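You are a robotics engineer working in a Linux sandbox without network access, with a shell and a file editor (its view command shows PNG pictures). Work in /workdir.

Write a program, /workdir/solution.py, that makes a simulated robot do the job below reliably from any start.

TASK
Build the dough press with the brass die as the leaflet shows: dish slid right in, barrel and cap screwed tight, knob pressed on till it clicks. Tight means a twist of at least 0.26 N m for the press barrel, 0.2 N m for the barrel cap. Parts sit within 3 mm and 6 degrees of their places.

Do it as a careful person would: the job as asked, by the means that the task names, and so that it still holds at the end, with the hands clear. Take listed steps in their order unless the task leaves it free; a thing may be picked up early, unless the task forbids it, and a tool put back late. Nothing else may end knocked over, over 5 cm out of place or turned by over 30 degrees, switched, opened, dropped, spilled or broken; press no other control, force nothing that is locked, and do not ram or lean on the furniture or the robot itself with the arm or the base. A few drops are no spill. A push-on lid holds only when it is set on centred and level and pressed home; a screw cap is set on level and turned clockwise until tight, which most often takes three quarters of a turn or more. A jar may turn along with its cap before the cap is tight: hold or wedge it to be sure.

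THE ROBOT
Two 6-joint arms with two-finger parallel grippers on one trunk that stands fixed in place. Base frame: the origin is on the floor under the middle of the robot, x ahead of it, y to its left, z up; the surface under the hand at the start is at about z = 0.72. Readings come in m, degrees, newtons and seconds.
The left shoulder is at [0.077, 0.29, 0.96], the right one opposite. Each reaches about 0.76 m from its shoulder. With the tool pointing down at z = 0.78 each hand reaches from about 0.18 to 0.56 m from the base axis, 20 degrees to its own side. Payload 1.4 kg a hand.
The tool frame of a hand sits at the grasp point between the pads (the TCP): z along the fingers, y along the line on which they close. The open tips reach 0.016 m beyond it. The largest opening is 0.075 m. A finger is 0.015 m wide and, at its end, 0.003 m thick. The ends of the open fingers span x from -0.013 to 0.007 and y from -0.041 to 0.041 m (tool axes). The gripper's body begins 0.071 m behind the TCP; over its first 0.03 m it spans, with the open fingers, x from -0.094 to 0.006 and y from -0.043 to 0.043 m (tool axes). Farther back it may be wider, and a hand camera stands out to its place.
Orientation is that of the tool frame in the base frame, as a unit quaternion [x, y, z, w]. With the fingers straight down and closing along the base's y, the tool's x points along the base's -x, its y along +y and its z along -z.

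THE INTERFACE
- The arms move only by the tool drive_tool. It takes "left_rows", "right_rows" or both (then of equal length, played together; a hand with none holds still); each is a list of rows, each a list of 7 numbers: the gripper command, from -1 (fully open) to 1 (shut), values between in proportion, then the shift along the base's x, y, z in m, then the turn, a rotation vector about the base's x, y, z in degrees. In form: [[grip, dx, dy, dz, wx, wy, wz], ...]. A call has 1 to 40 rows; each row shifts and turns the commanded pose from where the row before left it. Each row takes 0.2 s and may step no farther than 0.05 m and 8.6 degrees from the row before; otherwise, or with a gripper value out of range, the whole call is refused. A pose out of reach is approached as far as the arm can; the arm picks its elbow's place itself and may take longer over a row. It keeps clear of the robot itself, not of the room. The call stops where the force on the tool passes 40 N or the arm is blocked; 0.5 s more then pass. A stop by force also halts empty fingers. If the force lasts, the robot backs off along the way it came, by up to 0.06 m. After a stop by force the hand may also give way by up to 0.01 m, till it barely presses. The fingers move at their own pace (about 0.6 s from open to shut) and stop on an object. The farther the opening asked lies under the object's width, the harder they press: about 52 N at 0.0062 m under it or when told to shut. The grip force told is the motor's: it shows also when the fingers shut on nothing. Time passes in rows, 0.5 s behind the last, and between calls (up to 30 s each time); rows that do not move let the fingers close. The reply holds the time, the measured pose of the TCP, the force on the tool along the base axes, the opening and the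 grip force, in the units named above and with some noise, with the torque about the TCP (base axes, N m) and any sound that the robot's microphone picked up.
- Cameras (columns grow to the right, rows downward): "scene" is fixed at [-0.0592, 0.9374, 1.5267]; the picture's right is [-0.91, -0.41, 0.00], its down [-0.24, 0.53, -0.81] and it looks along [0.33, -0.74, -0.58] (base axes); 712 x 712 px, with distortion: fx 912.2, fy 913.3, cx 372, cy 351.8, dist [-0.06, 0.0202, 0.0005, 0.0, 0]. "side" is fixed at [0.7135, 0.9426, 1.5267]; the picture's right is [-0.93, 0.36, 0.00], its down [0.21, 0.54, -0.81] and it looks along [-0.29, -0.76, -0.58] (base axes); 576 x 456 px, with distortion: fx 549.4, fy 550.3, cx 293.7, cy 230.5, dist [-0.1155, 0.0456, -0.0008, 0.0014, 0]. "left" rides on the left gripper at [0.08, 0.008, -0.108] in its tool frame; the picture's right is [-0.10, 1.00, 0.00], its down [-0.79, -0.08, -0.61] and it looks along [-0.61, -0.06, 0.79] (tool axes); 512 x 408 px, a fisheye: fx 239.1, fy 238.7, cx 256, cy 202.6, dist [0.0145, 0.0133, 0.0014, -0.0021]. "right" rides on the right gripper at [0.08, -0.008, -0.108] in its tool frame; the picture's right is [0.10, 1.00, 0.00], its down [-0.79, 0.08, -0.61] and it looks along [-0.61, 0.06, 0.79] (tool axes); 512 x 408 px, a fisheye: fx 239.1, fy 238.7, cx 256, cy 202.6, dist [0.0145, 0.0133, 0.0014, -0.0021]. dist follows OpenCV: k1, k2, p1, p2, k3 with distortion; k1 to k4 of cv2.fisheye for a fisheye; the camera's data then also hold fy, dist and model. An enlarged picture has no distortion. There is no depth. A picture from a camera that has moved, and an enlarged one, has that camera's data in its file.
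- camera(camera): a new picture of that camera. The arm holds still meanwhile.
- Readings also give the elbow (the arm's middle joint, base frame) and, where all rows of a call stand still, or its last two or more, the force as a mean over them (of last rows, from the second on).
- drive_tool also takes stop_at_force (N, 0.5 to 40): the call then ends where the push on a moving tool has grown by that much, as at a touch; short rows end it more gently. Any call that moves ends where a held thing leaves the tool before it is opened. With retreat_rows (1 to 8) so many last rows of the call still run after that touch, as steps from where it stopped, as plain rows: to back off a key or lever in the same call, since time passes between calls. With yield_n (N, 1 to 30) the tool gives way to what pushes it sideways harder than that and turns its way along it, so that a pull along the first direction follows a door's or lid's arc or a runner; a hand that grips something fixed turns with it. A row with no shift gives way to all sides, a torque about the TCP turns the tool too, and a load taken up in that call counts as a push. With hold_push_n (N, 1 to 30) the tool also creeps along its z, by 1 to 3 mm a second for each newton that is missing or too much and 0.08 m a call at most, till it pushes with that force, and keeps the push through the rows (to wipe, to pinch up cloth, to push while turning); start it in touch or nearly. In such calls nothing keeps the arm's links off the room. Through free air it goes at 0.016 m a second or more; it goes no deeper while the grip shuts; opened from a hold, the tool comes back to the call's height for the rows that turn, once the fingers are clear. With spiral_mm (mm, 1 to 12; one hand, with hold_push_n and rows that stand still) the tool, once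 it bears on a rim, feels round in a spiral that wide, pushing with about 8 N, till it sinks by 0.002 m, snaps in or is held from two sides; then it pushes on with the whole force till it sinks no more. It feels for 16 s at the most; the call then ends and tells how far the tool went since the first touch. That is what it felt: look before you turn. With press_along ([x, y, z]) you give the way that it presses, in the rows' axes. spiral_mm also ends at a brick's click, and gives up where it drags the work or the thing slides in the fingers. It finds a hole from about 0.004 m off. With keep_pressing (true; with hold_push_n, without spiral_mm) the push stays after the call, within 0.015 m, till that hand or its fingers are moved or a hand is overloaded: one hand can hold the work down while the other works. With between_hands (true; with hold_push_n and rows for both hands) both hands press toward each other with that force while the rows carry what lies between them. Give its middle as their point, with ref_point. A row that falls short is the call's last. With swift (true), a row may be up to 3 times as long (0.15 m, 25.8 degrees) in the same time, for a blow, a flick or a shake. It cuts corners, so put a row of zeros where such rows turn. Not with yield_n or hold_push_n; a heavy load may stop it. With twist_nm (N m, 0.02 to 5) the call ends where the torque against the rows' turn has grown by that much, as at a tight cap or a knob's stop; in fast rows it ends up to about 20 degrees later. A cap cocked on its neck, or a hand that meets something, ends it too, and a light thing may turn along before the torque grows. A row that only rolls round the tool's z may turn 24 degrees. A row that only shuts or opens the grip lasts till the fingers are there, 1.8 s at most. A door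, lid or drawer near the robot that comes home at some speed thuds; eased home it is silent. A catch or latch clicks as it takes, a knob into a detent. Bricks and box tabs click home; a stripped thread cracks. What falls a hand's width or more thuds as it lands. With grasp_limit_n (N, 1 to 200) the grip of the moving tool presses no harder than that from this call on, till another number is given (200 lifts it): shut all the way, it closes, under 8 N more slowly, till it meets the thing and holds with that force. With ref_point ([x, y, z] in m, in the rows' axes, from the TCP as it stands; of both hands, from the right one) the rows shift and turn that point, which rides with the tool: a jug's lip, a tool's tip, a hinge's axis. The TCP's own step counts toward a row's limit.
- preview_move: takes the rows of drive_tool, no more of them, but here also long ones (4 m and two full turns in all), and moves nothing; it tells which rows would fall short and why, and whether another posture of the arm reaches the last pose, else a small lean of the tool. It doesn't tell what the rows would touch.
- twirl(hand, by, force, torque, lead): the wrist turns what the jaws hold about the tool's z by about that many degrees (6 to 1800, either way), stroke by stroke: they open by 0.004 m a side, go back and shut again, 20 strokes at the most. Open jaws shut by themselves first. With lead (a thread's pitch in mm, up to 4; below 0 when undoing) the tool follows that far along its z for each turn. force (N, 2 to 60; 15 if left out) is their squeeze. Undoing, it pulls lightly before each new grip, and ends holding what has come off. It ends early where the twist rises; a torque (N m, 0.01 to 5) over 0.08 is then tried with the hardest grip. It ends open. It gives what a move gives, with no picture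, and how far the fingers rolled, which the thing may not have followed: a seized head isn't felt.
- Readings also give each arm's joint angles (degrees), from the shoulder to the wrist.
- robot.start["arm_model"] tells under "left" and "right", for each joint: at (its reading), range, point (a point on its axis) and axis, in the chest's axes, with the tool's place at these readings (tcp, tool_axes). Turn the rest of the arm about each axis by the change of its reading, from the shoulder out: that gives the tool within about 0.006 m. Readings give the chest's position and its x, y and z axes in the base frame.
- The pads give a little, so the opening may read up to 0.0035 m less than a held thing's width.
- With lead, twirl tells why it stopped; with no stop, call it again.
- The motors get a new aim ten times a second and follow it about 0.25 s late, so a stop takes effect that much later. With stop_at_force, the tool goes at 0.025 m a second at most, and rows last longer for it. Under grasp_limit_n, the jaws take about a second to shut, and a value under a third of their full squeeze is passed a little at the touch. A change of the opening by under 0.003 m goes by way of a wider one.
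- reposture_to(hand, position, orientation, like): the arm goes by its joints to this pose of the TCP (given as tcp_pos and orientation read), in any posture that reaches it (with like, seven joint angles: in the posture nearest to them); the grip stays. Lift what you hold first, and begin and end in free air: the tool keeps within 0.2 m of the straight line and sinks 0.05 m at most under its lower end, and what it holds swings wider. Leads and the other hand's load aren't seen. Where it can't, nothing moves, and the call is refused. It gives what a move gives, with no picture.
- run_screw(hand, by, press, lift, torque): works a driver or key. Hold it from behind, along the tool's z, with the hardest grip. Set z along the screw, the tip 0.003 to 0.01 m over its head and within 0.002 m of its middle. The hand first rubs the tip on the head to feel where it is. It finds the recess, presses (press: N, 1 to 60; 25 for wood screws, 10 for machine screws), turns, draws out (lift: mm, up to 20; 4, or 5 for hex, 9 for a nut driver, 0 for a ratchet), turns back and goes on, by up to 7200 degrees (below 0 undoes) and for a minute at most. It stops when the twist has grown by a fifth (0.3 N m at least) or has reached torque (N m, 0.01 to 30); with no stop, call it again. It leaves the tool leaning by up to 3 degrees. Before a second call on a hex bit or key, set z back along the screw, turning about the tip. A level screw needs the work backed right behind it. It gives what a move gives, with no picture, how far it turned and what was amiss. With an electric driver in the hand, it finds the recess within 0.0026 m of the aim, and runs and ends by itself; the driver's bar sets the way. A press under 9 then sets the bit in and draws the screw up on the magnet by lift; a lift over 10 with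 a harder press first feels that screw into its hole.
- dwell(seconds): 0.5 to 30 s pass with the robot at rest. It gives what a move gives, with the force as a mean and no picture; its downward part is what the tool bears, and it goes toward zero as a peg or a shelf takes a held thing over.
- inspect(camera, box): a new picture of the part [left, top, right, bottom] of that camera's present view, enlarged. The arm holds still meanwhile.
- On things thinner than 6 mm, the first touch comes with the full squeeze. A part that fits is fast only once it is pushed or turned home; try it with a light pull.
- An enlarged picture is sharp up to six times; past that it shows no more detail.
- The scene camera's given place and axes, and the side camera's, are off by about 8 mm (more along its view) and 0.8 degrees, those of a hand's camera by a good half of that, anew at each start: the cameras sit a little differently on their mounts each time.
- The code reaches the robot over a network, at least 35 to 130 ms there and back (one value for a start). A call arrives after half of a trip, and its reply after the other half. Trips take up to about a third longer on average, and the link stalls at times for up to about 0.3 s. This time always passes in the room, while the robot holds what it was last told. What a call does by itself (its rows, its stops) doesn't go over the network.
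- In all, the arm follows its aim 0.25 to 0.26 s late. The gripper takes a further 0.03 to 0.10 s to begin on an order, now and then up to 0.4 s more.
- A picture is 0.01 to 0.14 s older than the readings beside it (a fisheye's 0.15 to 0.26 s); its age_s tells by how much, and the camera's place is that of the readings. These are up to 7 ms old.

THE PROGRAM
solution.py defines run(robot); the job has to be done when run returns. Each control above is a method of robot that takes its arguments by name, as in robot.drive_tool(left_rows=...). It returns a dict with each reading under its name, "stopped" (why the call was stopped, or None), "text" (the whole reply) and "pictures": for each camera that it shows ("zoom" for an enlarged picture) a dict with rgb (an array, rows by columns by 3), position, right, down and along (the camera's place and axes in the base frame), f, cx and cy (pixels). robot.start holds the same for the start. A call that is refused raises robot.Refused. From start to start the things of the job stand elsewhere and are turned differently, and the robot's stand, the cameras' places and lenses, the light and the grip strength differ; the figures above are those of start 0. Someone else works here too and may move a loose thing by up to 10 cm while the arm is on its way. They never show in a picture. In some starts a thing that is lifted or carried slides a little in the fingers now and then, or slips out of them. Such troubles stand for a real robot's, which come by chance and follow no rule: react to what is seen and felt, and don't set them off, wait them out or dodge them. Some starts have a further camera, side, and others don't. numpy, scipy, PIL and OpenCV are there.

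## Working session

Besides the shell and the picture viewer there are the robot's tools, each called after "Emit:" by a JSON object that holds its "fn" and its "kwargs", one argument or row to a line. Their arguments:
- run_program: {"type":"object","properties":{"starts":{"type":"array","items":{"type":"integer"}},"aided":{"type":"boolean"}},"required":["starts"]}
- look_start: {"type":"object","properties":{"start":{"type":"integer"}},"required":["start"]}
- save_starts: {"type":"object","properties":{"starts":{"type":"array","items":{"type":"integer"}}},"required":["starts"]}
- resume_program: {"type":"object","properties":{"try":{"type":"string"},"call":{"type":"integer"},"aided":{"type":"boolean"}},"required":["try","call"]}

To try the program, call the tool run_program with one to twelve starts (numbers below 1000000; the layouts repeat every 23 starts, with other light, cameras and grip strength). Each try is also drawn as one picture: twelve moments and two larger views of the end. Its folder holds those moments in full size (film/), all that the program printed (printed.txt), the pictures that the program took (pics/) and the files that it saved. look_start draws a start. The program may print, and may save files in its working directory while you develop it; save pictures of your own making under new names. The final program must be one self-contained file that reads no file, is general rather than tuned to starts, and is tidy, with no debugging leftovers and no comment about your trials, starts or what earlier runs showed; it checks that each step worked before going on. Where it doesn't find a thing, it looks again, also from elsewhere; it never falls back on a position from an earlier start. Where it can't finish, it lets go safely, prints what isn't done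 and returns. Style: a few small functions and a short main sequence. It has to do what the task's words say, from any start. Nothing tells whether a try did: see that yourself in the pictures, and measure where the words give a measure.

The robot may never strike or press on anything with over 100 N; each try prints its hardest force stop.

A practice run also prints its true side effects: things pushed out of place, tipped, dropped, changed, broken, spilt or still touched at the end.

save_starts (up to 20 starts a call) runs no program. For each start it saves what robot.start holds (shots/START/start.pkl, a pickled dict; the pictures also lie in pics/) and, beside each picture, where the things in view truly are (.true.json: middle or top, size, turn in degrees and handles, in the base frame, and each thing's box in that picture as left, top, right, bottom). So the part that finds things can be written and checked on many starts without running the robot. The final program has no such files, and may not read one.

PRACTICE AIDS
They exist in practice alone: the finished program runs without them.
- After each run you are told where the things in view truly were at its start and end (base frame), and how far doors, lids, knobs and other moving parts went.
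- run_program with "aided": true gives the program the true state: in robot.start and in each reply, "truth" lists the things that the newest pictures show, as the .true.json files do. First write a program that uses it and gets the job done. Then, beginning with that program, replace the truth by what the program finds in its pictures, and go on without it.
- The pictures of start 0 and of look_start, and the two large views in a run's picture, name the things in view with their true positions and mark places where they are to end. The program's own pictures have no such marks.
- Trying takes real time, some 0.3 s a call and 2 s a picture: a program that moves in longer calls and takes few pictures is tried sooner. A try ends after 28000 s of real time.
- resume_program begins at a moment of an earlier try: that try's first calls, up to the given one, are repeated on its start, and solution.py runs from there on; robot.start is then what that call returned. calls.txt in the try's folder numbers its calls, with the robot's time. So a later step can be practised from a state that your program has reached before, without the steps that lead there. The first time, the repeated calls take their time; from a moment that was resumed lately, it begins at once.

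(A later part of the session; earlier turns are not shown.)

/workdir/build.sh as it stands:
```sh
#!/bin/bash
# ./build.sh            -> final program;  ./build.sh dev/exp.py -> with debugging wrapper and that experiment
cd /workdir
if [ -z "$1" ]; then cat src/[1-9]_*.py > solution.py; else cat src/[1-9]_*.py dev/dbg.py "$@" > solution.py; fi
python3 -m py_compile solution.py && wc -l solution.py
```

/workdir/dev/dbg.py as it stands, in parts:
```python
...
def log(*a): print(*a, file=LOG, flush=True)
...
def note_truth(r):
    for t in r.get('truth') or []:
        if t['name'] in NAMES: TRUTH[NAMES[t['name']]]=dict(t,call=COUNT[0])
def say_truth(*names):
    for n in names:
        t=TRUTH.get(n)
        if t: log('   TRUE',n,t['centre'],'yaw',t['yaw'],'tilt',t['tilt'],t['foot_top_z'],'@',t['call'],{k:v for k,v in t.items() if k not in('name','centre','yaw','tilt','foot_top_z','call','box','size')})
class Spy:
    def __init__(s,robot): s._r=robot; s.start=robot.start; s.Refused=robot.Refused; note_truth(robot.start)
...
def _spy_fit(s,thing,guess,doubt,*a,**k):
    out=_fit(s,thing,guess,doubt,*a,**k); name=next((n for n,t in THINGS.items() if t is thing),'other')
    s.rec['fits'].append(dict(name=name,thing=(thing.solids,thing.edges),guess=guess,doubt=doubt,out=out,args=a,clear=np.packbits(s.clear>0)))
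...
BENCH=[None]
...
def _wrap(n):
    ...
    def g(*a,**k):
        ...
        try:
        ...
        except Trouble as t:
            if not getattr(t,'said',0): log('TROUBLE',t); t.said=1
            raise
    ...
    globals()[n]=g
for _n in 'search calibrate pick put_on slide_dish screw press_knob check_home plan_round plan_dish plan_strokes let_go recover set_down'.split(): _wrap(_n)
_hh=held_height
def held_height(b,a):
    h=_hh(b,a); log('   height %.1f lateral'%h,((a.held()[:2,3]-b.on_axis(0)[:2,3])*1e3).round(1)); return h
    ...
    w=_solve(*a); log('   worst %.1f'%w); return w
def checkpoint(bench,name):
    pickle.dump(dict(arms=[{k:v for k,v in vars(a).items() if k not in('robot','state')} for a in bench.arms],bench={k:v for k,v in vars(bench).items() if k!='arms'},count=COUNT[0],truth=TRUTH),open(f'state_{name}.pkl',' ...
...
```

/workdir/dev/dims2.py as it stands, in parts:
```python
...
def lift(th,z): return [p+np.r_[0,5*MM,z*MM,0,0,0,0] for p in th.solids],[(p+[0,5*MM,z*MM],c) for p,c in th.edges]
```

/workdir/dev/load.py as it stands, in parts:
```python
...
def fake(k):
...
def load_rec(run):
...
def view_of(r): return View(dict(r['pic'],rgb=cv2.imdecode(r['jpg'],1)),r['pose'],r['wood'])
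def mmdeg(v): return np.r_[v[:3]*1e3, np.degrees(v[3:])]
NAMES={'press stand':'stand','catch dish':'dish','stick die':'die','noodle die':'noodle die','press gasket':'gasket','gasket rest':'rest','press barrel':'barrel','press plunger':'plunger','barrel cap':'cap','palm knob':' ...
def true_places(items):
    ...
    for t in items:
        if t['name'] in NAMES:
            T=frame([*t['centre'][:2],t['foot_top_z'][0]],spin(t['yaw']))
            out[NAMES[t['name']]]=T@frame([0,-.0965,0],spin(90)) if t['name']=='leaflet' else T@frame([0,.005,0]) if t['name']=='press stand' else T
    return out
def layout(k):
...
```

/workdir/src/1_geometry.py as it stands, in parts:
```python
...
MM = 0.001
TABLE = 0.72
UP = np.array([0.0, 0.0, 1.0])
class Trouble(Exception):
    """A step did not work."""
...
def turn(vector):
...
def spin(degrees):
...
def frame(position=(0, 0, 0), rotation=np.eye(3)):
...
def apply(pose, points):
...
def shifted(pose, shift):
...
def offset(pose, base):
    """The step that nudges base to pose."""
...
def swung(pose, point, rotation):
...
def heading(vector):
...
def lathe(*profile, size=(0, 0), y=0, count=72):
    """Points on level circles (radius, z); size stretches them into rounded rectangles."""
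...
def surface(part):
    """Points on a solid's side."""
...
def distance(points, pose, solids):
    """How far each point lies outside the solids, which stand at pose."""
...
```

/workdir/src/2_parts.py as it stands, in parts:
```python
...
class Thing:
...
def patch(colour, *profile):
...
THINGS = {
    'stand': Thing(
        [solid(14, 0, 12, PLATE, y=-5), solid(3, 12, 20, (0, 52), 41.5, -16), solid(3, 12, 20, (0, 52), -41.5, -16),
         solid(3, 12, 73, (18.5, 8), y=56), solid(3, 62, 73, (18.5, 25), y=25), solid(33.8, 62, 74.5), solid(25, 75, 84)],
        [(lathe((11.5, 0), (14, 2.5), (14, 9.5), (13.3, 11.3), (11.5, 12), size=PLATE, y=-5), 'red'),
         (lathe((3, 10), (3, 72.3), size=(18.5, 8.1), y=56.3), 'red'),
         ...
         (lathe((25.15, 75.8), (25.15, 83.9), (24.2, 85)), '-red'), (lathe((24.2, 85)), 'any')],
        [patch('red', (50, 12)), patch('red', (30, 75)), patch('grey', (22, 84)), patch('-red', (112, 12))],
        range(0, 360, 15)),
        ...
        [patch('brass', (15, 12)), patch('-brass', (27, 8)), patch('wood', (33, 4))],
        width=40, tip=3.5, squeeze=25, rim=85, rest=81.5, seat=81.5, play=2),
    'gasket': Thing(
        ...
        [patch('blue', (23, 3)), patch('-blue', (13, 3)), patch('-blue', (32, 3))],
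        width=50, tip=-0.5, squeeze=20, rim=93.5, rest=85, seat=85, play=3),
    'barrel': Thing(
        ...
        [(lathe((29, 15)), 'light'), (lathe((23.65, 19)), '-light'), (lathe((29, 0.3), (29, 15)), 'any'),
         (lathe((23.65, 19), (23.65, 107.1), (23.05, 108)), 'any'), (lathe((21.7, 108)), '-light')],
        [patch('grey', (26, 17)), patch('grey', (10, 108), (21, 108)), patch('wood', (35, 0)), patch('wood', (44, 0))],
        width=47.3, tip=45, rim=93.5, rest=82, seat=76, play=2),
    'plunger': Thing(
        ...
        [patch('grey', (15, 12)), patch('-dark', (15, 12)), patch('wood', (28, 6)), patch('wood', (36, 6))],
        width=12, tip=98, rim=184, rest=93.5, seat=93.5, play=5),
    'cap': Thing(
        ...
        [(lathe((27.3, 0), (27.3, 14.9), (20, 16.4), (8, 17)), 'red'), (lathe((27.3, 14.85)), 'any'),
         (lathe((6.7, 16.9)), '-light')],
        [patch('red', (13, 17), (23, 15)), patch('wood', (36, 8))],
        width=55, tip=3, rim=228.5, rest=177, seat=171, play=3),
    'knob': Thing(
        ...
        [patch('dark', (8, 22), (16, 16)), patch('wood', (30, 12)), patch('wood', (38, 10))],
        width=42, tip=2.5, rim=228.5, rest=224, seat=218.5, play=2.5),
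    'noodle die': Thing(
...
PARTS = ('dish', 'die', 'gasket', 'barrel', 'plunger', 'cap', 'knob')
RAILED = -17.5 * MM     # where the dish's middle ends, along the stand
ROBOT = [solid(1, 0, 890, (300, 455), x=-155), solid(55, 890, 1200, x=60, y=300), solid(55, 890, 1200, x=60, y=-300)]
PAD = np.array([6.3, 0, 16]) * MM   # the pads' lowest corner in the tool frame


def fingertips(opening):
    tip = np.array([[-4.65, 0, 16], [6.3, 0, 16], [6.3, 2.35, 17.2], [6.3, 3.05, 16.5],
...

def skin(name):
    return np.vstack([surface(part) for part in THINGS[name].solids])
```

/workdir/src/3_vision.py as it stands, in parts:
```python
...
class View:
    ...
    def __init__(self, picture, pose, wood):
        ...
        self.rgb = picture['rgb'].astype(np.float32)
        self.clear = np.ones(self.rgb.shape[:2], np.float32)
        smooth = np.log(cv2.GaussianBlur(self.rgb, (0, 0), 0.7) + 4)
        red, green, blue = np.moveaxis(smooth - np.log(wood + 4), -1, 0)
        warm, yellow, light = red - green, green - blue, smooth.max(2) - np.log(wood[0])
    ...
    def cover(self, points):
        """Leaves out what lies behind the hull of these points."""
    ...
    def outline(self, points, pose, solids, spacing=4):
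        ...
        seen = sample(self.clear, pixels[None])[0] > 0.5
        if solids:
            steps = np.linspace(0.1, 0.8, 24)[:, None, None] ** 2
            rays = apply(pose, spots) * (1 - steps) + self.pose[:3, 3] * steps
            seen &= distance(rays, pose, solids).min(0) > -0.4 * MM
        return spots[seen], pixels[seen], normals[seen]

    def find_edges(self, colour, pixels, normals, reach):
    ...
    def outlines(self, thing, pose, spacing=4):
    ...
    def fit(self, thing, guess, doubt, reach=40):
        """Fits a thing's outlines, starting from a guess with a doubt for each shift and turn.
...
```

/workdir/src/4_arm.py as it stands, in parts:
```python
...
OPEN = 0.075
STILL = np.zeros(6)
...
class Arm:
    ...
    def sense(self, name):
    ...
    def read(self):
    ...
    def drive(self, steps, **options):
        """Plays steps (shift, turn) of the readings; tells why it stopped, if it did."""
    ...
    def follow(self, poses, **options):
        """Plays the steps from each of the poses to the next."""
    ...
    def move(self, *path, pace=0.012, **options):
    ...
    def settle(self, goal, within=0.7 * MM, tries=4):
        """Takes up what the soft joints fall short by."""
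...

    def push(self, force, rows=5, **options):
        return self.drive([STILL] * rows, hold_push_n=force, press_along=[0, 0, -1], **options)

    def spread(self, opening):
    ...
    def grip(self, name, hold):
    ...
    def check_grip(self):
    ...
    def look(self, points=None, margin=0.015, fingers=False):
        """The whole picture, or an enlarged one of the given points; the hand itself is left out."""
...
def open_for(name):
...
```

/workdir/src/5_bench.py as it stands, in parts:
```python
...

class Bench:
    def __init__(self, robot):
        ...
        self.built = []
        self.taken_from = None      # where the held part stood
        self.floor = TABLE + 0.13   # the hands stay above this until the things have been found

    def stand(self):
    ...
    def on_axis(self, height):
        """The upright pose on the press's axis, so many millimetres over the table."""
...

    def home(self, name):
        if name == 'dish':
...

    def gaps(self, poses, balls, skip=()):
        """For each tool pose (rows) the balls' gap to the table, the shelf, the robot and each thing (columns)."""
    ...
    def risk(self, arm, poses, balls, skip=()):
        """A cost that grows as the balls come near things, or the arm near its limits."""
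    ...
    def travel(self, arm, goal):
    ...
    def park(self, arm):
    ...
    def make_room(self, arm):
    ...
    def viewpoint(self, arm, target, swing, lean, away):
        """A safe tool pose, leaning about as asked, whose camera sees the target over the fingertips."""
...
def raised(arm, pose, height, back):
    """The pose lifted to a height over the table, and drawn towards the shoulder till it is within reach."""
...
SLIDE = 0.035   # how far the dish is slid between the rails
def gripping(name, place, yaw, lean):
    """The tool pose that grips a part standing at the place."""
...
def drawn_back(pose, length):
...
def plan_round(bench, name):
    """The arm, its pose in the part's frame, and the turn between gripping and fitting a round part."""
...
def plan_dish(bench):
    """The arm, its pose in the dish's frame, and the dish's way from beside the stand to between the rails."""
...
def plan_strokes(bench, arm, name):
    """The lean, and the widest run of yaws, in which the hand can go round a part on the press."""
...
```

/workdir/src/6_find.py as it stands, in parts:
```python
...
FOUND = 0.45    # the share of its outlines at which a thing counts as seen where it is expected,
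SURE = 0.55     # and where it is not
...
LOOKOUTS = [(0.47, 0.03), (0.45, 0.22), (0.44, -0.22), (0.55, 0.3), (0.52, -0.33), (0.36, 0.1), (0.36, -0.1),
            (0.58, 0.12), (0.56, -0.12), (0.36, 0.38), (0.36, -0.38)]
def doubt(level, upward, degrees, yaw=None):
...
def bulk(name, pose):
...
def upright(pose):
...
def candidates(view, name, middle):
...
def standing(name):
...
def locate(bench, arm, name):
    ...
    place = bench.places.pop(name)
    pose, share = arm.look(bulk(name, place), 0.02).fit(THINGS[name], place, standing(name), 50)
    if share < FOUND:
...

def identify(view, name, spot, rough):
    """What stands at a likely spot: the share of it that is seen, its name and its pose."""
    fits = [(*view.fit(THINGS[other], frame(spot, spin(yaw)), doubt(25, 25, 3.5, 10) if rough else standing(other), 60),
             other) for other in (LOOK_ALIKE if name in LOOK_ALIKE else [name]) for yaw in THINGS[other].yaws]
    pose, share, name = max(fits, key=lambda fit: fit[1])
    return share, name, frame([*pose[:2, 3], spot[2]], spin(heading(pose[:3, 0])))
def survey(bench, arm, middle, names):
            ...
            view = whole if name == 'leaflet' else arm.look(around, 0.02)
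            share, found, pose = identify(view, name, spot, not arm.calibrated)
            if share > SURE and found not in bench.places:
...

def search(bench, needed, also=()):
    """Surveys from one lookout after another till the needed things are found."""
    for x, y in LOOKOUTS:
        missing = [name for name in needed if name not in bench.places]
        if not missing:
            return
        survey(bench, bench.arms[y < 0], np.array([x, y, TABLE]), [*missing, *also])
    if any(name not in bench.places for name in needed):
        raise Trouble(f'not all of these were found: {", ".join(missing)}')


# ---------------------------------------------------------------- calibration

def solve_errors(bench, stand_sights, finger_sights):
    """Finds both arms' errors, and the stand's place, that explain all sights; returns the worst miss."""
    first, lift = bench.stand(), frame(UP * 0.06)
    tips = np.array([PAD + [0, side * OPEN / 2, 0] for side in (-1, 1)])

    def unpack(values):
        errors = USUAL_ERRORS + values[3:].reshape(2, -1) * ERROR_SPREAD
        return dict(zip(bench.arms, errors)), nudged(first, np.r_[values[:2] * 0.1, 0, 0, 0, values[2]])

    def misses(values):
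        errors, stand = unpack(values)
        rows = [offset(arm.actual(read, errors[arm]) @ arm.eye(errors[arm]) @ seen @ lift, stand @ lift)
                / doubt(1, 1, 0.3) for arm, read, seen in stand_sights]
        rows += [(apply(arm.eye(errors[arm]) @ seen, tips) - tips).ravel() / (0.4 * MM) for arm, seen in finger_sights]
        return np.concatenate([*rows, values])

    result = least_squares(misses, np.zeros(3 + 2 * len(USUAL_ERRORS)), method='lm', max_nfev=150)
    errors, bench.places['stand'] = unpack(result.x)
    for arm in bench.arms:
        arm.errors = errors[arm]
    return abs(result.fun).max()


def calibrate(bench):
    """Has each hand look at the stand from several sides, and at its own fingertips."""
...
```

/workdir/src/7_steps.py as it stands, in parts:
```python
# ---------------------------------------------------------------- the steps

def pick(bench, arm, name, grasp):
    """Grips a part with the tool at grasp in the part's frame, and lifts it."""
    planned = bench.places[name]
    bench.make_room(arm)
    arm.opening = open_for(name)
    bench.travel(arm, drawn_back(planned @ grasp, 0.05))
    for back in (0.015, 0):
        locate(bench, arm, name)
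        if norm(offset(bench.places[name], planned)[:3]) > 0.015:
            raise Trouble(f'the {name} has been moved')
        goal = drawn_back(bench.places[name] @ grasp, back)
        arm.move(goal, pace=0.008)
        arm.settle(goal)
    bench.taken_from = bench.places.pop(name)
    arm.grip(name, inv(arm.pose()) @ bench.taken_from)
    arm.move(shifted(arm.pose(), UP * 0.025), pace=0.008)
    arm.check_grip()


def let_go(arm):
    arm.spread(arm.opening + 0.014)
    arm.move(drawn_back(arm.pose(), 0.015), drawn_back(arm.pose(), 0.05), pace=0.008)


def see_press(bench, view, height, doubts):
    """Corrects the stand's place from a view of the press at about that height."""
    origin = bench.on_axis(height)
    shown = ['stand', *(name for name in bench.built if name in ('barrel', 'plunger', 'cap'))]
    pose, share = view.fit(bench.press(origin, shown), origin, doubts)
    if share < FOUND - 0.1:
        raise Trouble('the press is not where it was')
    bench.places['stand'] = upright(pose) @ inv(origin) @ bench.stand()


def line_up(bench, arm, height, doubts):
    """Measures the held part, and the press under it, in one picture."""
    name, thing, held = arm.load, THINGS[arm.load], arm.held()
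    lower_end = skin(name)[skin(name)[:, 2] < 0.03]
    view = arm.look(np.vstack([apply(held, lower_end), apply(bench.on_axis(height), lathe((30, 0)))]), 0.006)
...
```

View /tmp/a.png

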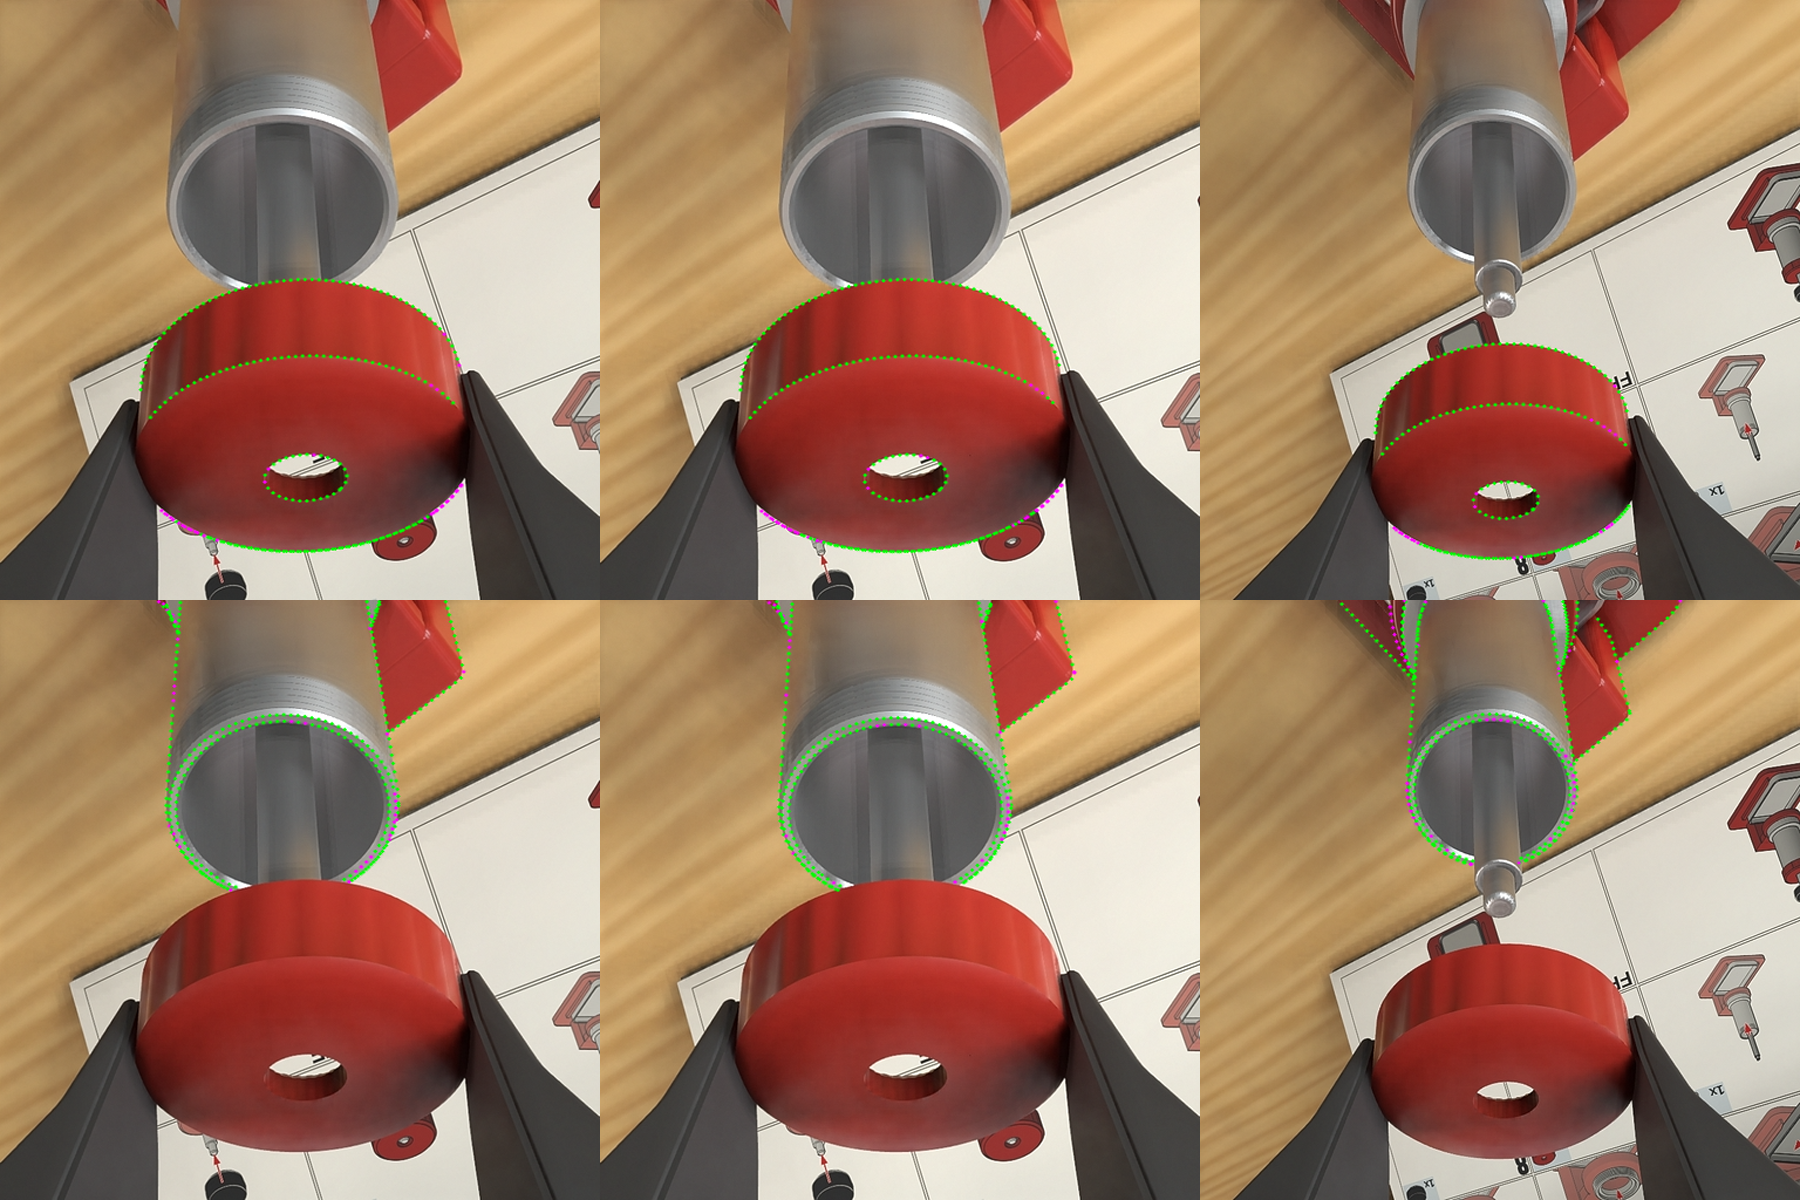

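```bash
cd /workdir && cat > dev/ed.py <<'E'
def edit(p,*pairs):
    p='/workdir/'+p; s=open(p).read()
    for a,b in pairs:
        assert s.count(a)==1,(s.count(a),a)
        s=s.replace(a,b)
    open(p,'w').write(s)
def between(p,a,b,new):
    p='/workdir/'+p; s=open(p).read(); i=s.index(a); j=s.index(b,i) if b else len(s)
    open(p,'w').write(s[:i]+new+s[j:])
E
python3 - <<'E'
exec(open('/workdir/dev/ed.py').read())
edit('src/2_parts.py',
 ("patch('grey', (22, 84))","patch('-red', (22, 84))"),
 ("rim=85, rest=81.5, seat=81.5","rim=85, rest=82, seat=82"),("rim=93.5, rest=85","rim=94, rest=85"),("rim=93.5, rest=82","rim=94, rest=82"),
 ("rest=93.5, seat=93.5","rest=94, seat=94"),("rim=228.5, rest=177, seat=171, play=3","rim=229, rest=180, seat=173.5, play=2.5"),("rim=228.5, rest=224, seat=218.5","rim=229, rest=225, seat=219"),
 ("(lathe((6.7, 16.9)), '-light')","(lathe((6.7, 16.7)), 'any')"),
 ("""(lathe((23.65, 19), (23.65, 107.1), (23.05, 108)), 'any'), (lathe((21.7, 108)), '-light')],""",
  """(lathe((23.65, 19), (23.65, 107), (23, 108)), 'any'), (lathe((21.7, 108)), '-light'), (lathe((23, 108)), 'any')],"""),
 ("""def skin(name):
    return np.vstack([surface(part) for part in THINGS[name].solids])
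""","""def skin(name):
    return np.vstack([surface(part) for part in THINGS[name].solids])


def seat(name):
    \"\"\"Where a part ends, in the stand's frame.\"\"\"
    return np.array([0, RAILED * (name == 'dish'), THINGS[name].seat * MM])
"""))
edit('src/3_vision.py',
 ("        self.clear = np.ones(self.rgb.shape[:2], np.float32)\n","        self.clear = np.ones(self.rgb.shape[:2], np.float32)\n        self.screens = []   # (pose, solids) that may stand in front of what is fitted\n"),
 ("""        if solids:
            steps = np.linspace(0.1, 0.8, 24)[:, None, None] ** 2
            rays = apply(pose, spots) * (1 - steps) + self.pose[:3, 3] * steps
            seen &= distance(rays, pose, solids).min(0) > -0.4 * MM
""","""        steps = np.linspace(0.1, 0.8, 24)[:, None, None] ** 2
        for screen in [(pose, solids), *self.screens] if solids else ():
            rays = apply(pose, spots[seen]) * (1 - steps) + self.pose[:3, 3] * steps
            seen[seen] = distance(rays, *screen).min(0) > -0.4 * MM
"""))
edit('src/4_arm.py',
 ("""    def push(self, force, rows=5, **options):
        return self.drive([STILL] * rows, hold_push_n=force, press_along=[0, 0, -1], **options)
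""","""    def lift(self, height):
        self.move(shifted(self.pose(), UP * height), pace=0.008)
"""),
 ("in the tool frame\n\n    def sense","in the tool frame\n        self.source = None                  # where it was taken from\n\n    def sense"))
edit('src/5_bench.py',("        self.taken_from = None      # where the held part stood\n",""),
 ("self.floor = TABLE + 0.13   # the hands stay above this until the things have been found","self.floor = OVERHEAD   # the hands stay above this"),
 ("class Bench:","OVERHEAD = TABLE + 0.13     # a height that clears things whose places are not known\n\n\nclass Bench:"))
between('src/5_bench.py',"    def home(self","    def gaps(",'''    def axis(self):
        return self.stand()[:3, 3]

    def home(self, name):
        return self.stand() @ frame(seat(name))

    def press(self, height=0):
        """The press as built so far, as one thing about a point of its axis; only fast parts lend outlines."""
        shifts = {name: seat(name) - UP * height * MM for name in ('stand', *self.built)}
        return Thing([part + np.r_[shift, 0, 0, 0, 0] for name, shift in shifts.items() for part in THINGS[name].solids],
                     [(points + shift, colour) for name, shift in shifts.items() if name in ('stand', *SCREWED)
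                      for points, colour in THINGS[name].edges])

    def measure(self, view, name, guess, doubts, reach=40):
        """Fits the press, or a part that the press may hide in places."""
        view.screens = [] if name == 'stand' else [(self.stand(), self.press().solids)]
        return view.fit(self.press() if name == 'stand' else THINGS[name], guess, doubts, reach)

''')
edit('src/2_parts.py',("RAILED = -17.5","SCREWED = ('barrel', 'cap')\nRAILED = -17.5"))
edit('src/6_find.py',
 ("arm.look(bulk(name, place), 0.02).fit(THINGS[name], place, standing(name), 50)","bench.measure(arm.look(bulk(name, place), 0.02), name, place, standing(name), 50)"),
 ("def identify(view, name, spot, rough):","def identify(bench, view, name, spot, rough):"),
 ("""    fits = [(*view.fit(THINGS[other], frame(spot, spin(yaw)), doubt(25, 25, 3.5, 10) if rough else standing(other), 60),
             other) for other in (LOOK_ALIKE if name in LOOK_ALIKE else [name]) for yaw in THINGS[other].yaws]
""","""    doubts = doubt(25, 25, 3.5, 10) if rough else standing(name)
    fits = [(*bench.measure(view, other, frame(spot, spin(yaw)), doubts, 60), other)
            for other in (LOOK_ALIKE if name in LOOK_ALIKE else [name]) for yaw in THINGS[other].yaws]
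"""),
 ("identify(view, name, spot, not","identify(bench, view, name, spot, not"))
between('src/6_find.py',"def search(","# ---------------------------------------------------------------- calibration",'''def search(bench, needed, also=()):
    """Surveys from one lookout after another till the needed things are found."""
    for x, y in LOOKOUTS:
        missing = [name for name in needed if name not in bench.places]
        if missing:
            bench.floor = OVERHEAD
            survey(bench, bench.arms[y < 0], np.array([x, y, TABLE]), [*missing, *also])
    for name in needed:
        if name not in bench.places:
            raise Trouble(f'the {name} cannot be found')


def search_press(bench, name):
    """Looks whether a part whose place is not known lies on the press."""
    guess = shifted(bench.home(name), UP * (THINGS[name].rest - THINGS[name].seat) * MM)
    arm = min(bench.arms, key=lambda arm: norm(arm.base - bench.axis()))
    bench.make_room(arm)
    arm.opening = OPEN
    bench.travel(arm, bench.viewpoint(arm, guess, 0, 25, 0.28))
    view = arm.look(bulk(name, guess), 0.03)
    see_press(bench, view, THINGS[name].seat, doubt(6, 3, 1, 4), name)
    pose, share = bench.measure(view, name, guess, doubt(5, 5, 4, 4 if name == 'dish' else 0.1), 80)
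    if share > SURE:
        bench.places[name] = upright(pose)


def see_press(bench, view, height, doubts):
    """Corrects the stand's place from a view of the press at about that height."""
    origin, view.screens = bench.on_axis(height), []
    pose, share = view.fit(bench.press(height), origin, doubts)
    if share < FOUND - 0.1:
        del bench.places['stand']
        raise Trouble('the press is not where it was')
    bench.places['stand'] = upright(pose) @ frame(-UP * height * MM)


''')
edit('src/6_find.py',("    see_press(bench, view, THINGS[name].seat, doubt(6, 3, 1, 4), name)\n",""))
open('/workdir/src/7_steps.py','w').write('''# ---------------------------------------------------------------- the steps

# Where a part is tried on the press, one after the other: millimetres ahead of the hand and across.
TRIES = [(0, 0), (0, 0), (-1, 0), (1, 0), (0, 1), (0, -1), (-2, 0), (2, 0), (-1.5, 1.5), (1.5, -1.5), (-1.5, -1.5),
         (1.5, 1.5), (-3, 0), (3, 0)]


def take(bench, arm, name, grasp):
    """Grips a part with the tool at grasp in the part's frame."""
    planned = bench.places[name]
    bench.make_room(arm)
    arm.opening = open_for(name)
    bench.travel(arm, drawn_back(planned @ grasp, 0.05))
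    for back in (0.015, 0):
        locate(bench, arm, name)
        if norm(offset(bench.places[name], planned)[:3]) > 0.015:
            raise Trouble(f'the {name} has been moved')
        goal = drawn_back(bench.places[name] @ grasp, back)
        arm.move(goal, pace=0.008)
        arm.settle(goal)
    arm.source = bench.places.pop(name)
    arm.grip(name, inv(arm.pose()) @ arm.source)


def let_go(arm):
    arm.spread(arm.opening + 0.014)
    arm.move(drawn_back(arm.pose(), 0.015), drawn_back(arm.pose(), 0.05), pace=0.008)


def line_up(bench, arm, height, doubts):
    """Measures the held part, and the press under it, in one picture."""
    name, held = arm.load, arm.held()
    lower_end = skin(name)[skin(name)[:, 2] < 0.03]
    view = arm.look(np.vstack([apply(held, lower_end), apply(bench.on_axis(height), lathe((30, 0)))]), 0.006)
    pose, share = bench.measure(view, name, held, doubt(4, 4, 4, 4 if name == 'dish' else 0.1))
    if share < FOUND:
        raise Trouble(f'the {name} does not sit in the fingers as it should')
    arm.hold = inv(arm.pose()) @ pose
    for part in THINGS[name].solids:
        view.cover(apply(pose, surface(part)))
    see_press(bench, view, height, doubts)


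def over(arm, spot, height, by=0):
    """The tool pose that holds the part upright, so many millimetres over a spot, and turned by so many degrees."""
    rotation = spin(by) @ arm.held()[:3, :3]
    return frame(spot + UP * height * MM, turn(np.cross(rotation[:, 2], UP)) @ rotation) @ inv(arm.hold)


def held_height(arm, spot):
    return (arm.held()[2, 3] - spot[2]) / MM


def lower(arm, spot, floor):
    """Lowers the held part in short steps till it meets something, then eases off; tells its height."""
    aim = height = held_height(arm, spot)
    strain = 0
    while aim > floor - 6 and height < aim + 4:
        aim -= 3
        arm.move(over(arm, spot, aim), pace=0.004)
        height = held_height(arm, spot)
        strain += height - aim
    arm.lift((strain - 2) * MM)
    arm.check_grip()
    return height


def put_on(bench, arm, by):
    """Sets the held part on the press; where it catches, it is lifted and tried a little to the side."""
    name, thing = arm.load, THINGS[arm.load]
    sight = {'cap': 184, 'knob': 190}.get(name, thing.rim)
    bench.travel(arm, over(arm, bench.axis(), thing.rim + 30, by))
    line_up(bench, arm, sight, doubt(6, 3, 1, 4))
    arm.move(over(arm, bench.axis(), thing.rim + 5), pace=0.006)
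    arm.settle(over(arm, bench.axis(), thing.rim + 5))
    line_up(bench, arm, sight, doubt(1, 1, 1, 2))
    height = thing.rim + 1
    for ahead, across in TRIES:
        spot = bench.axis() + spin(heading(-arm.pose()[:3, 0])) @ [ahead * MM, across * MM, 0]
        arm.settle(over(arm, spot, height + 3), 0.6 * MM)
        height = lower(arm, spot, thing.rest)
        if height < thing.rest + thing.play:
            return
    arm.move(over(arm, bench.axis(), thing.rim + 10), pace=0.004)
    raise Trouble(f'the {name} does not go into its place')


def slide_dish(bench, arm, flip, entry):
    def carrying(*spot):
        return bench.home('dish') @ frame(spot) @ inv(arm.hold)

    arm.hold = arm.hold @ flip
    bench.travel(arm, carrying(*entry))
    line_up(bench, arm, 12, doubt(6, 3, 1, 4))
    arm.move(carrying(0, -SLIDE, 0.022))
    for aside in (0, 0, 2 * MM, -2 * MM):
        arm.settle(carrying(0, -SLIDE, 0.014))
        line_up(bench, arm, 12, doubt(2, 2, 1, 2))
        arm.settle(carrying(aside, -SLIDE, 0.012), 0.6 * MM)
        if lower(arm, apply(bench.home('dish'), np.array([aside, -SLIDE, 0])), 3) < 4:
            break
    else:
        arm.move(carrying(0, -SLIDE, 0.022), carrying(*entry))
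        raise Trouble('the dish does not go between the rails')
    arm.move(carrying(0, 0.002, 0), pace=0.004)
    arm.settle(carrying(0, 0.002, 0), tries=3)
    arm.check_grip()


def stroke(arm, axis, degrees, **options):
    """Turns the hand clockwise round an upright axis."""
    start = arm.pose()
    turns = np.linspace(0, -degrees, int(np.ceil(degrees / 5)) + 1)
    return arm.follow([swung(start, axis, spin(angle)) for angle in turns], **options)


def is_tight(arm, axis):
    """Goes on by a few degrees at a time; tells whether the twist grows to well over what is asked."""
    for count in range(10):
        stroke(arm, axis, 2.5)
        twist = arm.sense('wrist_torque')[2]
        if twist > 0.5 or (twist < 0.15 and count > 2):
            break
    return twist > 0.5


def screw(bench, arm, name):
    """Turns the held part clockwise, stroke by stroke, till it is tight."""
    thing, (lean, first, last) = THINGS[name], plan_strokes(bench, arm, name)
    height = min(held_height(arm, bench.axis()), thing.rest)
    for _ in range(1600 // int(first - last)):
        left = (heading(-arm.pose()[:3, 0]) - last + 180) % 360 - 180
        if left > 5 and stroke(arm, bench.axis(), left, twist_nm=0.25) and is_tight(arm, bench.axis()):
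            return
        height = max(height - max(left, 0) / 180, thing.seat)
        arm.spread((thing.width + 16) * MM)
        poses = [gripping(name, bench.on_axis(height), yaw, lean) for yaw in np.linspace(last, first, 7)]
        arm.move(*poses)
        arm.settle(poses[-1], tries=2)
        arm.grip(name, inv(arm.pose()) @ bench.on_axis(height))
    let_go(arm)
    raise Trouble(f'the {name} does not come tight')


def press_knob(bench, arm):
    """Presses harder and harder, keeping the knob upright on the axis, till it clicks."""
    strain, clicked = 0, False
    while strain < 80 and not clicked:
        aim = held_height(arm, bench.axis()) - 6
        arm.move(over(arm, bench.axis(), aim), pace=0.004)
        strain += held_height(arm, bench.axis()) - aim
        clicked = 'click' in arm.state['text']
    arm.lift(strain * MM)
    if not clicked:
        let_go(arm)
        raise Trouble('the knob does not click')


def check_home(bench, arm, name):
    """Looks whether a part that has been let go sits in its place."""
    home = bench.home(name)
    view = arm.look(bulk(name, home), 0.012)
    pose, share = bench.measure(view, name, home, doubt(2, 2, 2, 2 if name == 'dish' else 0.1), 20)
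    miss = offset(pose, home)
    if share < FOUND or norm(miss[:3]) > 2.5 * MM or np.degrees(norm(miss[3:])) > 4:
        raise Trouble(f'the {name} does not sit in its place')


def is_on(bench, arm):
    """Whether the part that has just been gripped lies in its place already, if only loosely."""
    x, y, z = apply(inv(bench.stand()), arm.source[:3, 3]) / MM
    return arm.load != 'dish' and np.hypot(x, y) < 4 and z < THINGS[arm.load].rest + THINGS[arm.load].play


def fit_part(bench, name):
    search(bench, ['stand'])
    if name not in bench.places:
        search_press(bench, name)
    search(bench, [name])
    bench.floor = TABLE
    arm, grasp, plan = plan_dish(bench) if name == 'dish' else plan_round(bench, name)
    take(bench, arm, name, grasp)
    if not is_on(bench, arm):
        arm.lift(0.025)
        arm.check_grip()
        slide_dish(bench, arm, *plan) if name == 'dish' else put_on(bench, arm, plan)
    if name in SCREWED:
        screw(bench, arm, name)
    if name == 'knob':
        press_knob(bench, arm)
    let_go(arm)
    check_home(bench, arm, name)
    bench.built.append(name)


def prepare(bench):
    search(bench, ['stand'])
    if not all(arm.calibrated for arm in bench.arms):
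        calibrate(bench)
    search(bench, PARTS, ['noodle die', 'leaflet'])


# ---------------------------------------------------------------- when a step has not worked

def set_down(bench, arm):
    """Stands the held part on a free spot of the table, near where it was taken from."""
    name, balls = arm.load, arm.balls() + [0, 0, 0, 0.01]
    back = heading(arm.source[:3, 0]) - heading(arm.held()[:3, 0])
    span = np.arange(-0.15, 0.16, 0.05)
    choices = product([np.r_[arm.source[:2, 3] + shift, TABLE] for shift in product(span, span)], (0, back))
    spot, by = min(choices, key=lambda choice: bench.risk(arm, [over(arm, choice[0], 20, choice[1])], balls)
                   + 20 * norm(choice[0] - arm.source[:3, 3]))
    bench.travel(arm, over(arm, spot, 25, by))
    lower(arm, spot, -4)
    bench.places[name] = upright(arm.held())
    let_go(arm)


def clear_hands(bench):
    """Leaves both hands empty and above the things."""
    for arm in bench.arms:
        try:
            if arm.load:
                set_down(bench, arm)
        except Trouble:
            if arm.load:
                lower(arm, np.r_[arm.held()[:2, 3], TABLE], -4)
                let_go(arm)
        if arm.pose()[2, 3] < TABLE + 0.2:
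            arm.move(raised(arm, drawn_back(arm.pose(), 0.03), 0.2, 0))


def attempt(bench, step, *arguments):
    """Does a step; where it goes wrong, frees the hands and begins it afresh."""
    for tries_left in range(4, -1, -1):
        try:
            return step(bench, *arguments)
        except Trouble:
            clear_hands(bench)
            if not tries_left:
                raise


def run(robot):
    bench = Bench(robot)
    try:
        attempt(bench, prepare)
        for name in PARTS:
            attempt(bench, fit_part, name)
        for arm in bench.arms:
            bench.park(arm)
    except Trouble as trouble:
        print(f'Stopped: {trouble}. Not fitted: {", ".join(PARTS[len(bench.built):]) or "none"}.')
''')
E
grep -n "def spread" -A4 src/4_arm.py; python3 -c "
import pickle;R=pickle.load(open('/workdir/runs/015_start0/rec.pkl','rb'));print(R[0]['truth']['plunger'])"; grep -h -i -m3 "heard\|click\|sound" runs/01[0-4]*/log.txt | cut -c1-300 | head
```

```text
114:    def spread(self, opening):
115-        self.opening, self.load = min(opening, OPEN), None
116-        self.drive([STILL] * 2)
117-
118-    def grip(self, name, hold):
{'name': 'press plunger', 'centre': [0.485, -0.315, 0.787], 'size': [0.04, 0.04, 0.135], 'yaw': 14.0, 'tilt': 0, 'foot_top_z': [0.72, 0.855], 'call': 254}
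#427 480.5 l n3 {'grasp_limit_n': 50} p [410.8, 58.5, 887.5] F [-0.2, -0.2, 0.5] T [0.18, 0.02, 0.05] gap 46.3 51.5  heard: thud
```

```bash
cd /workdir && python3 - <<'E'
exec(open('/workdir/dev/ed.py').read())
edit('dev/dbg.py',
 ("        if t['name'] in NAMES: TRUTH[NAMES[t['name']]]=dict(t,call=COUNT[0])",
  """        if t['name'] in NAMES:
            n=NAMES[t['name']]; o=TRUTH.get(n); held=BENCH[0] is not None and n in [a.load for a in BENCH[0].arms]
            if o and not held and not o.get('held') and (norm(np.subtract(o['centre'],t['centre']))>.0025 or abs(o['tilt']-t['tilt'])>3 or n=='stand' and abs(o['yaw']-t['yaw'])>1): log('   MOVED',n,o['centre'],o['yaw'],'@',o['call'],'->',t['centre'],t['yaw'],'tilt',t['tilt'],'@',COUNT[0])
            TRUTH[n]=dict(t,call=COUNT[0],held=held)"""),
 ("'call','box','size')","'call','box','size','held')"),
 ("'search calibrate pick put_on slide_dish screw press_knob check_home plan_round plan_dish plan_strokes let_go recover set_down'","'survey search_press calibrate take put_on slide_dish screw press_knob check_home plan_round plan_dish plan_strokes let_go clear_hands set_down'"),
 ("if not getattr(t,'said',0): log('TROUBLE',t); t.said=1","pass"),
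 ("def checkpoint(bench,name):","""def _tinit(s,m): Exception.__init__(s,m); log('TROUBLE',m)
Trouble.__init__=_tinit
_lower=lower
def lower(a,spot,floor):
    h=_lower(a,spot,floor); log('   LOWERED %.1f'%h); return h
_fitpart=fit_part
def fit_part(bench,name):
    _fitpart(bench,name); checkpoint(bench,name)
_prep=prepare
def prepare(bench):
    _prep(bench); T=true_places()
    if 'stand' in T: log('found',' '.join(n[:3]+str(mmdeg(offset(p,bench.stand()@inv(T['stand'])@T[n]))[[0,1,5] if n in('dish','leaflet','rest') else [0,1]].round().astype(int)) for n,p in bench.places.items() if n in T and n!='stand'))
    checkpoint(bench,'prep')
_run=run
def checkpoint(bench,name):"""))
between('dev/dbg.py',"def held_height(b,a):","_cheap=","""def held_height(a,s):
    h=_hh(a,s); log('   height %.1f lateral'%h,((a.held()[:2,3]-s[:2])*1e3).round(1)); return h
""")
edit('dev/dbg.py',("name=next((n for n,t in THINGS.items() if t is thing),'other')","name=next((n for n,t in THINGS.items() if t is thing),'press' if thing.solids else 'tips')"))
E
cat > dev/e8.py <<'E'
_put_on=put_on; _screw=screw; FLAG=[0]
def put_on(bench,arm,by):
    name=arm.load
    try: _put_on(bench,arm,by)
    except Trouble as t:
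        if name not in('cap','knob') or 'does not go' not in str(t): raise
        for dx in (-1,-2,0,-1):
            spot=bench.axis()+spin(heading(-arm.pose()[:3,0]))@[dx*MM,0,0]; arm.settle(over(arm,spot,held_height(arm,spot)+3))
            if lower(arm,spot,THINGS[name].rest)<200 or name=='knob': break
        arm.drive([STILL]*5,hold_push_n=8,press_along=[0,0,-1],spiral_mm=3); held_height(arm,bench.axis())
    arm.look(bulk(name,arm.held())); say_truth(name); checkpoint(bench,name+'on')
def screw(bench,arm,name):
    _screw(bench,arm,name)
    if name=='cap' and FLAG[0]:
        log('STRIP TEST')
        for _ in range(12): stroke(arm,bench.axis(),2.5)
        arm.look(bulk(name,arm.held())); say_truth(name,'stand','barrel')
@guarded
def run(robot):
    FLAG[0]=int(robot.start['left_tcp_pos'][0]*1e4)%3==0; log('keys',list(robot.start)); _run(robot)
E
./build.sh dev/e8.py && cat > dev/t.py <<'E'
exec(open('/workdir/dev/load.py').read())
# smoke test of the vision paths on recorded pictures
b=Bench(fake(0)); b.places=layout(0); b.floor=TABLE
R=load_rec('015_start0'); b.built=list(PARTS[:5]); r=R[8]; v=view_of(r); f=r['fits'][1]; b.places['stand']=upright(f['out'][0])@frame(-UP*.184)
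print(b.measure(v,'cap',r['fits'][0]['guess'],doubt(4,4,4,.1))[1]); v.clear=np.unpackbits(f['clear'])[:v.clear.size].reshape(v.clear.shape).astype(np.float32); s=b.stand(); see_press(b,v,184,doubt(1,1,1,2)); print(mmdeg(offset(b.stand(),s)))
import time
for k in (0,1,4,12,17,21):
    b=Bench(fake(k)); L=pickle.load(open(f'/workdir/runs/013_start{k}/places.pkl','rb')); st=L['stand']@frame([0,.005,0])
    for r in load_rec(f'013_start{k}'):
        if r['tag'].startswith('whole'):
            x,y=map(float,r['tag'].split()[1:]); v=view_of(r); v.clear=np.unpackbits(r['clear'])[:v.clear.size].reshape(v.clear.shape).astype(np.float32)
            print([round(norm(p-st[:3,3])*1e3) for p in islice(candidates(v,'stand',np.array([x,y,TABLE])),2)],end=' ')
        if r['tag'].startswith('search') and r['fits'] and r['fits'][0]['name']=='stand':
            v=view_of(r); f=r['fits'][0]; v.clear=np.unpackbits(f['clear'])[:v.clear.size].reshape(v.clear.shape).astype(np.float32); t=time.time()
            sh,_,p=identify(b,v,'stand',f['guess'][:3,3],True); print('id %.2f'%sh,mmdeg(offset(p,st))[[0,1,5]].round(),'%.1fs'%(time.time()-t),end=' ')
    print()
E
python3 dev/t.py
```

```text
1294 solution.py
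0.7835990888382688
[-0.26 -0.19 -0.02  0.    0.   -0.16]
id 0.83 [  9. -24.  -1.] 3.4s id 0.84 [  9. -24.  -1.] 3.0s id 0.81 [13. -6. -2.] 3.1s id 0.82 [13. -6. -2.] 2.9s id 0.80 [  3. -28.  -1.] 3.0s [8, 45] [14, 49] [2, 42] [13, 34] [] 
id 0.79 [-12.   2.   1.] 2.8s id 0.27 [-76.  -4. -87.] 3.1s id 0.80 [-22.  13.   4.] 3.1s [18, 54] [37, 76] [10, 36] [18, 40] [91] 
id 0.20 [ -3. -51.  61.] 3.3s id 0.29 [  11.    2. -180.] 2.9s id 0.83 [  1. -40.  -1.] 3.7s id 0.24 [  88.  -66. -123.] 3.6s id 0.85 [  0. -42.  -1.] 3.3s [32, 74] [22, 25] [16, 28] [48, 62] [51, 66] 
id 0.88 [-8.  4. -3.] 3.3s id 0.88 [-8.  4. -3.] 3.5s id 0.79 [ 3. 12. -1.] 3.0s [6, 46] [19, 25] [5, 35] [18, 29] [] 
id 0.73 [-4.  1.  3.] 3.5s id 0.33 [ 19. 128. 122.] 3.1s id 0.76 [ 2. 13. -2.] 3.3s [11, 30] [17, 39] [7, 35] [50] [62, 50] 
id 0.25 [ 147.   34. -119.] 3.6s id 0.31 [163. -70. -90.] 2.6s id 0.94 [15.  3. -2.] 2.8s id 0.24 [ 174. -184. -178.] 3.1s id 0.80 [ 29. -28.   1.] 3.6s [17, 48] [19, 63] [4, 45] [14, 38] [] 
```

```bash
cd /workdir && sed -i "s/patch('-red', (22, 84))/patch('grey', (22, 84))/" src/2_parts.py && sed -i "s/^        if r\['tag'\].startswith('search') and/        if 0 and/" dev/t.py && python3 dev/t.py | tail -6 && ./build.sh dev/e8.py
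```

```text
[8, 48] [15, 58] [2, 42] [4, 43] [] 
[23] [17, 56] [6, 45] [12, 53] [] 
[14, 64] [16, 30] [8, 48] [51] [58] 
[6, 47] [16, 56] [1, 41] [15, 54] [] 
[11, 52] [13, 53] [7, 45] [50] [50] 
[12, 75] [17, 57] [4, 45] [8, 68] [] 
1294 solution.py
```

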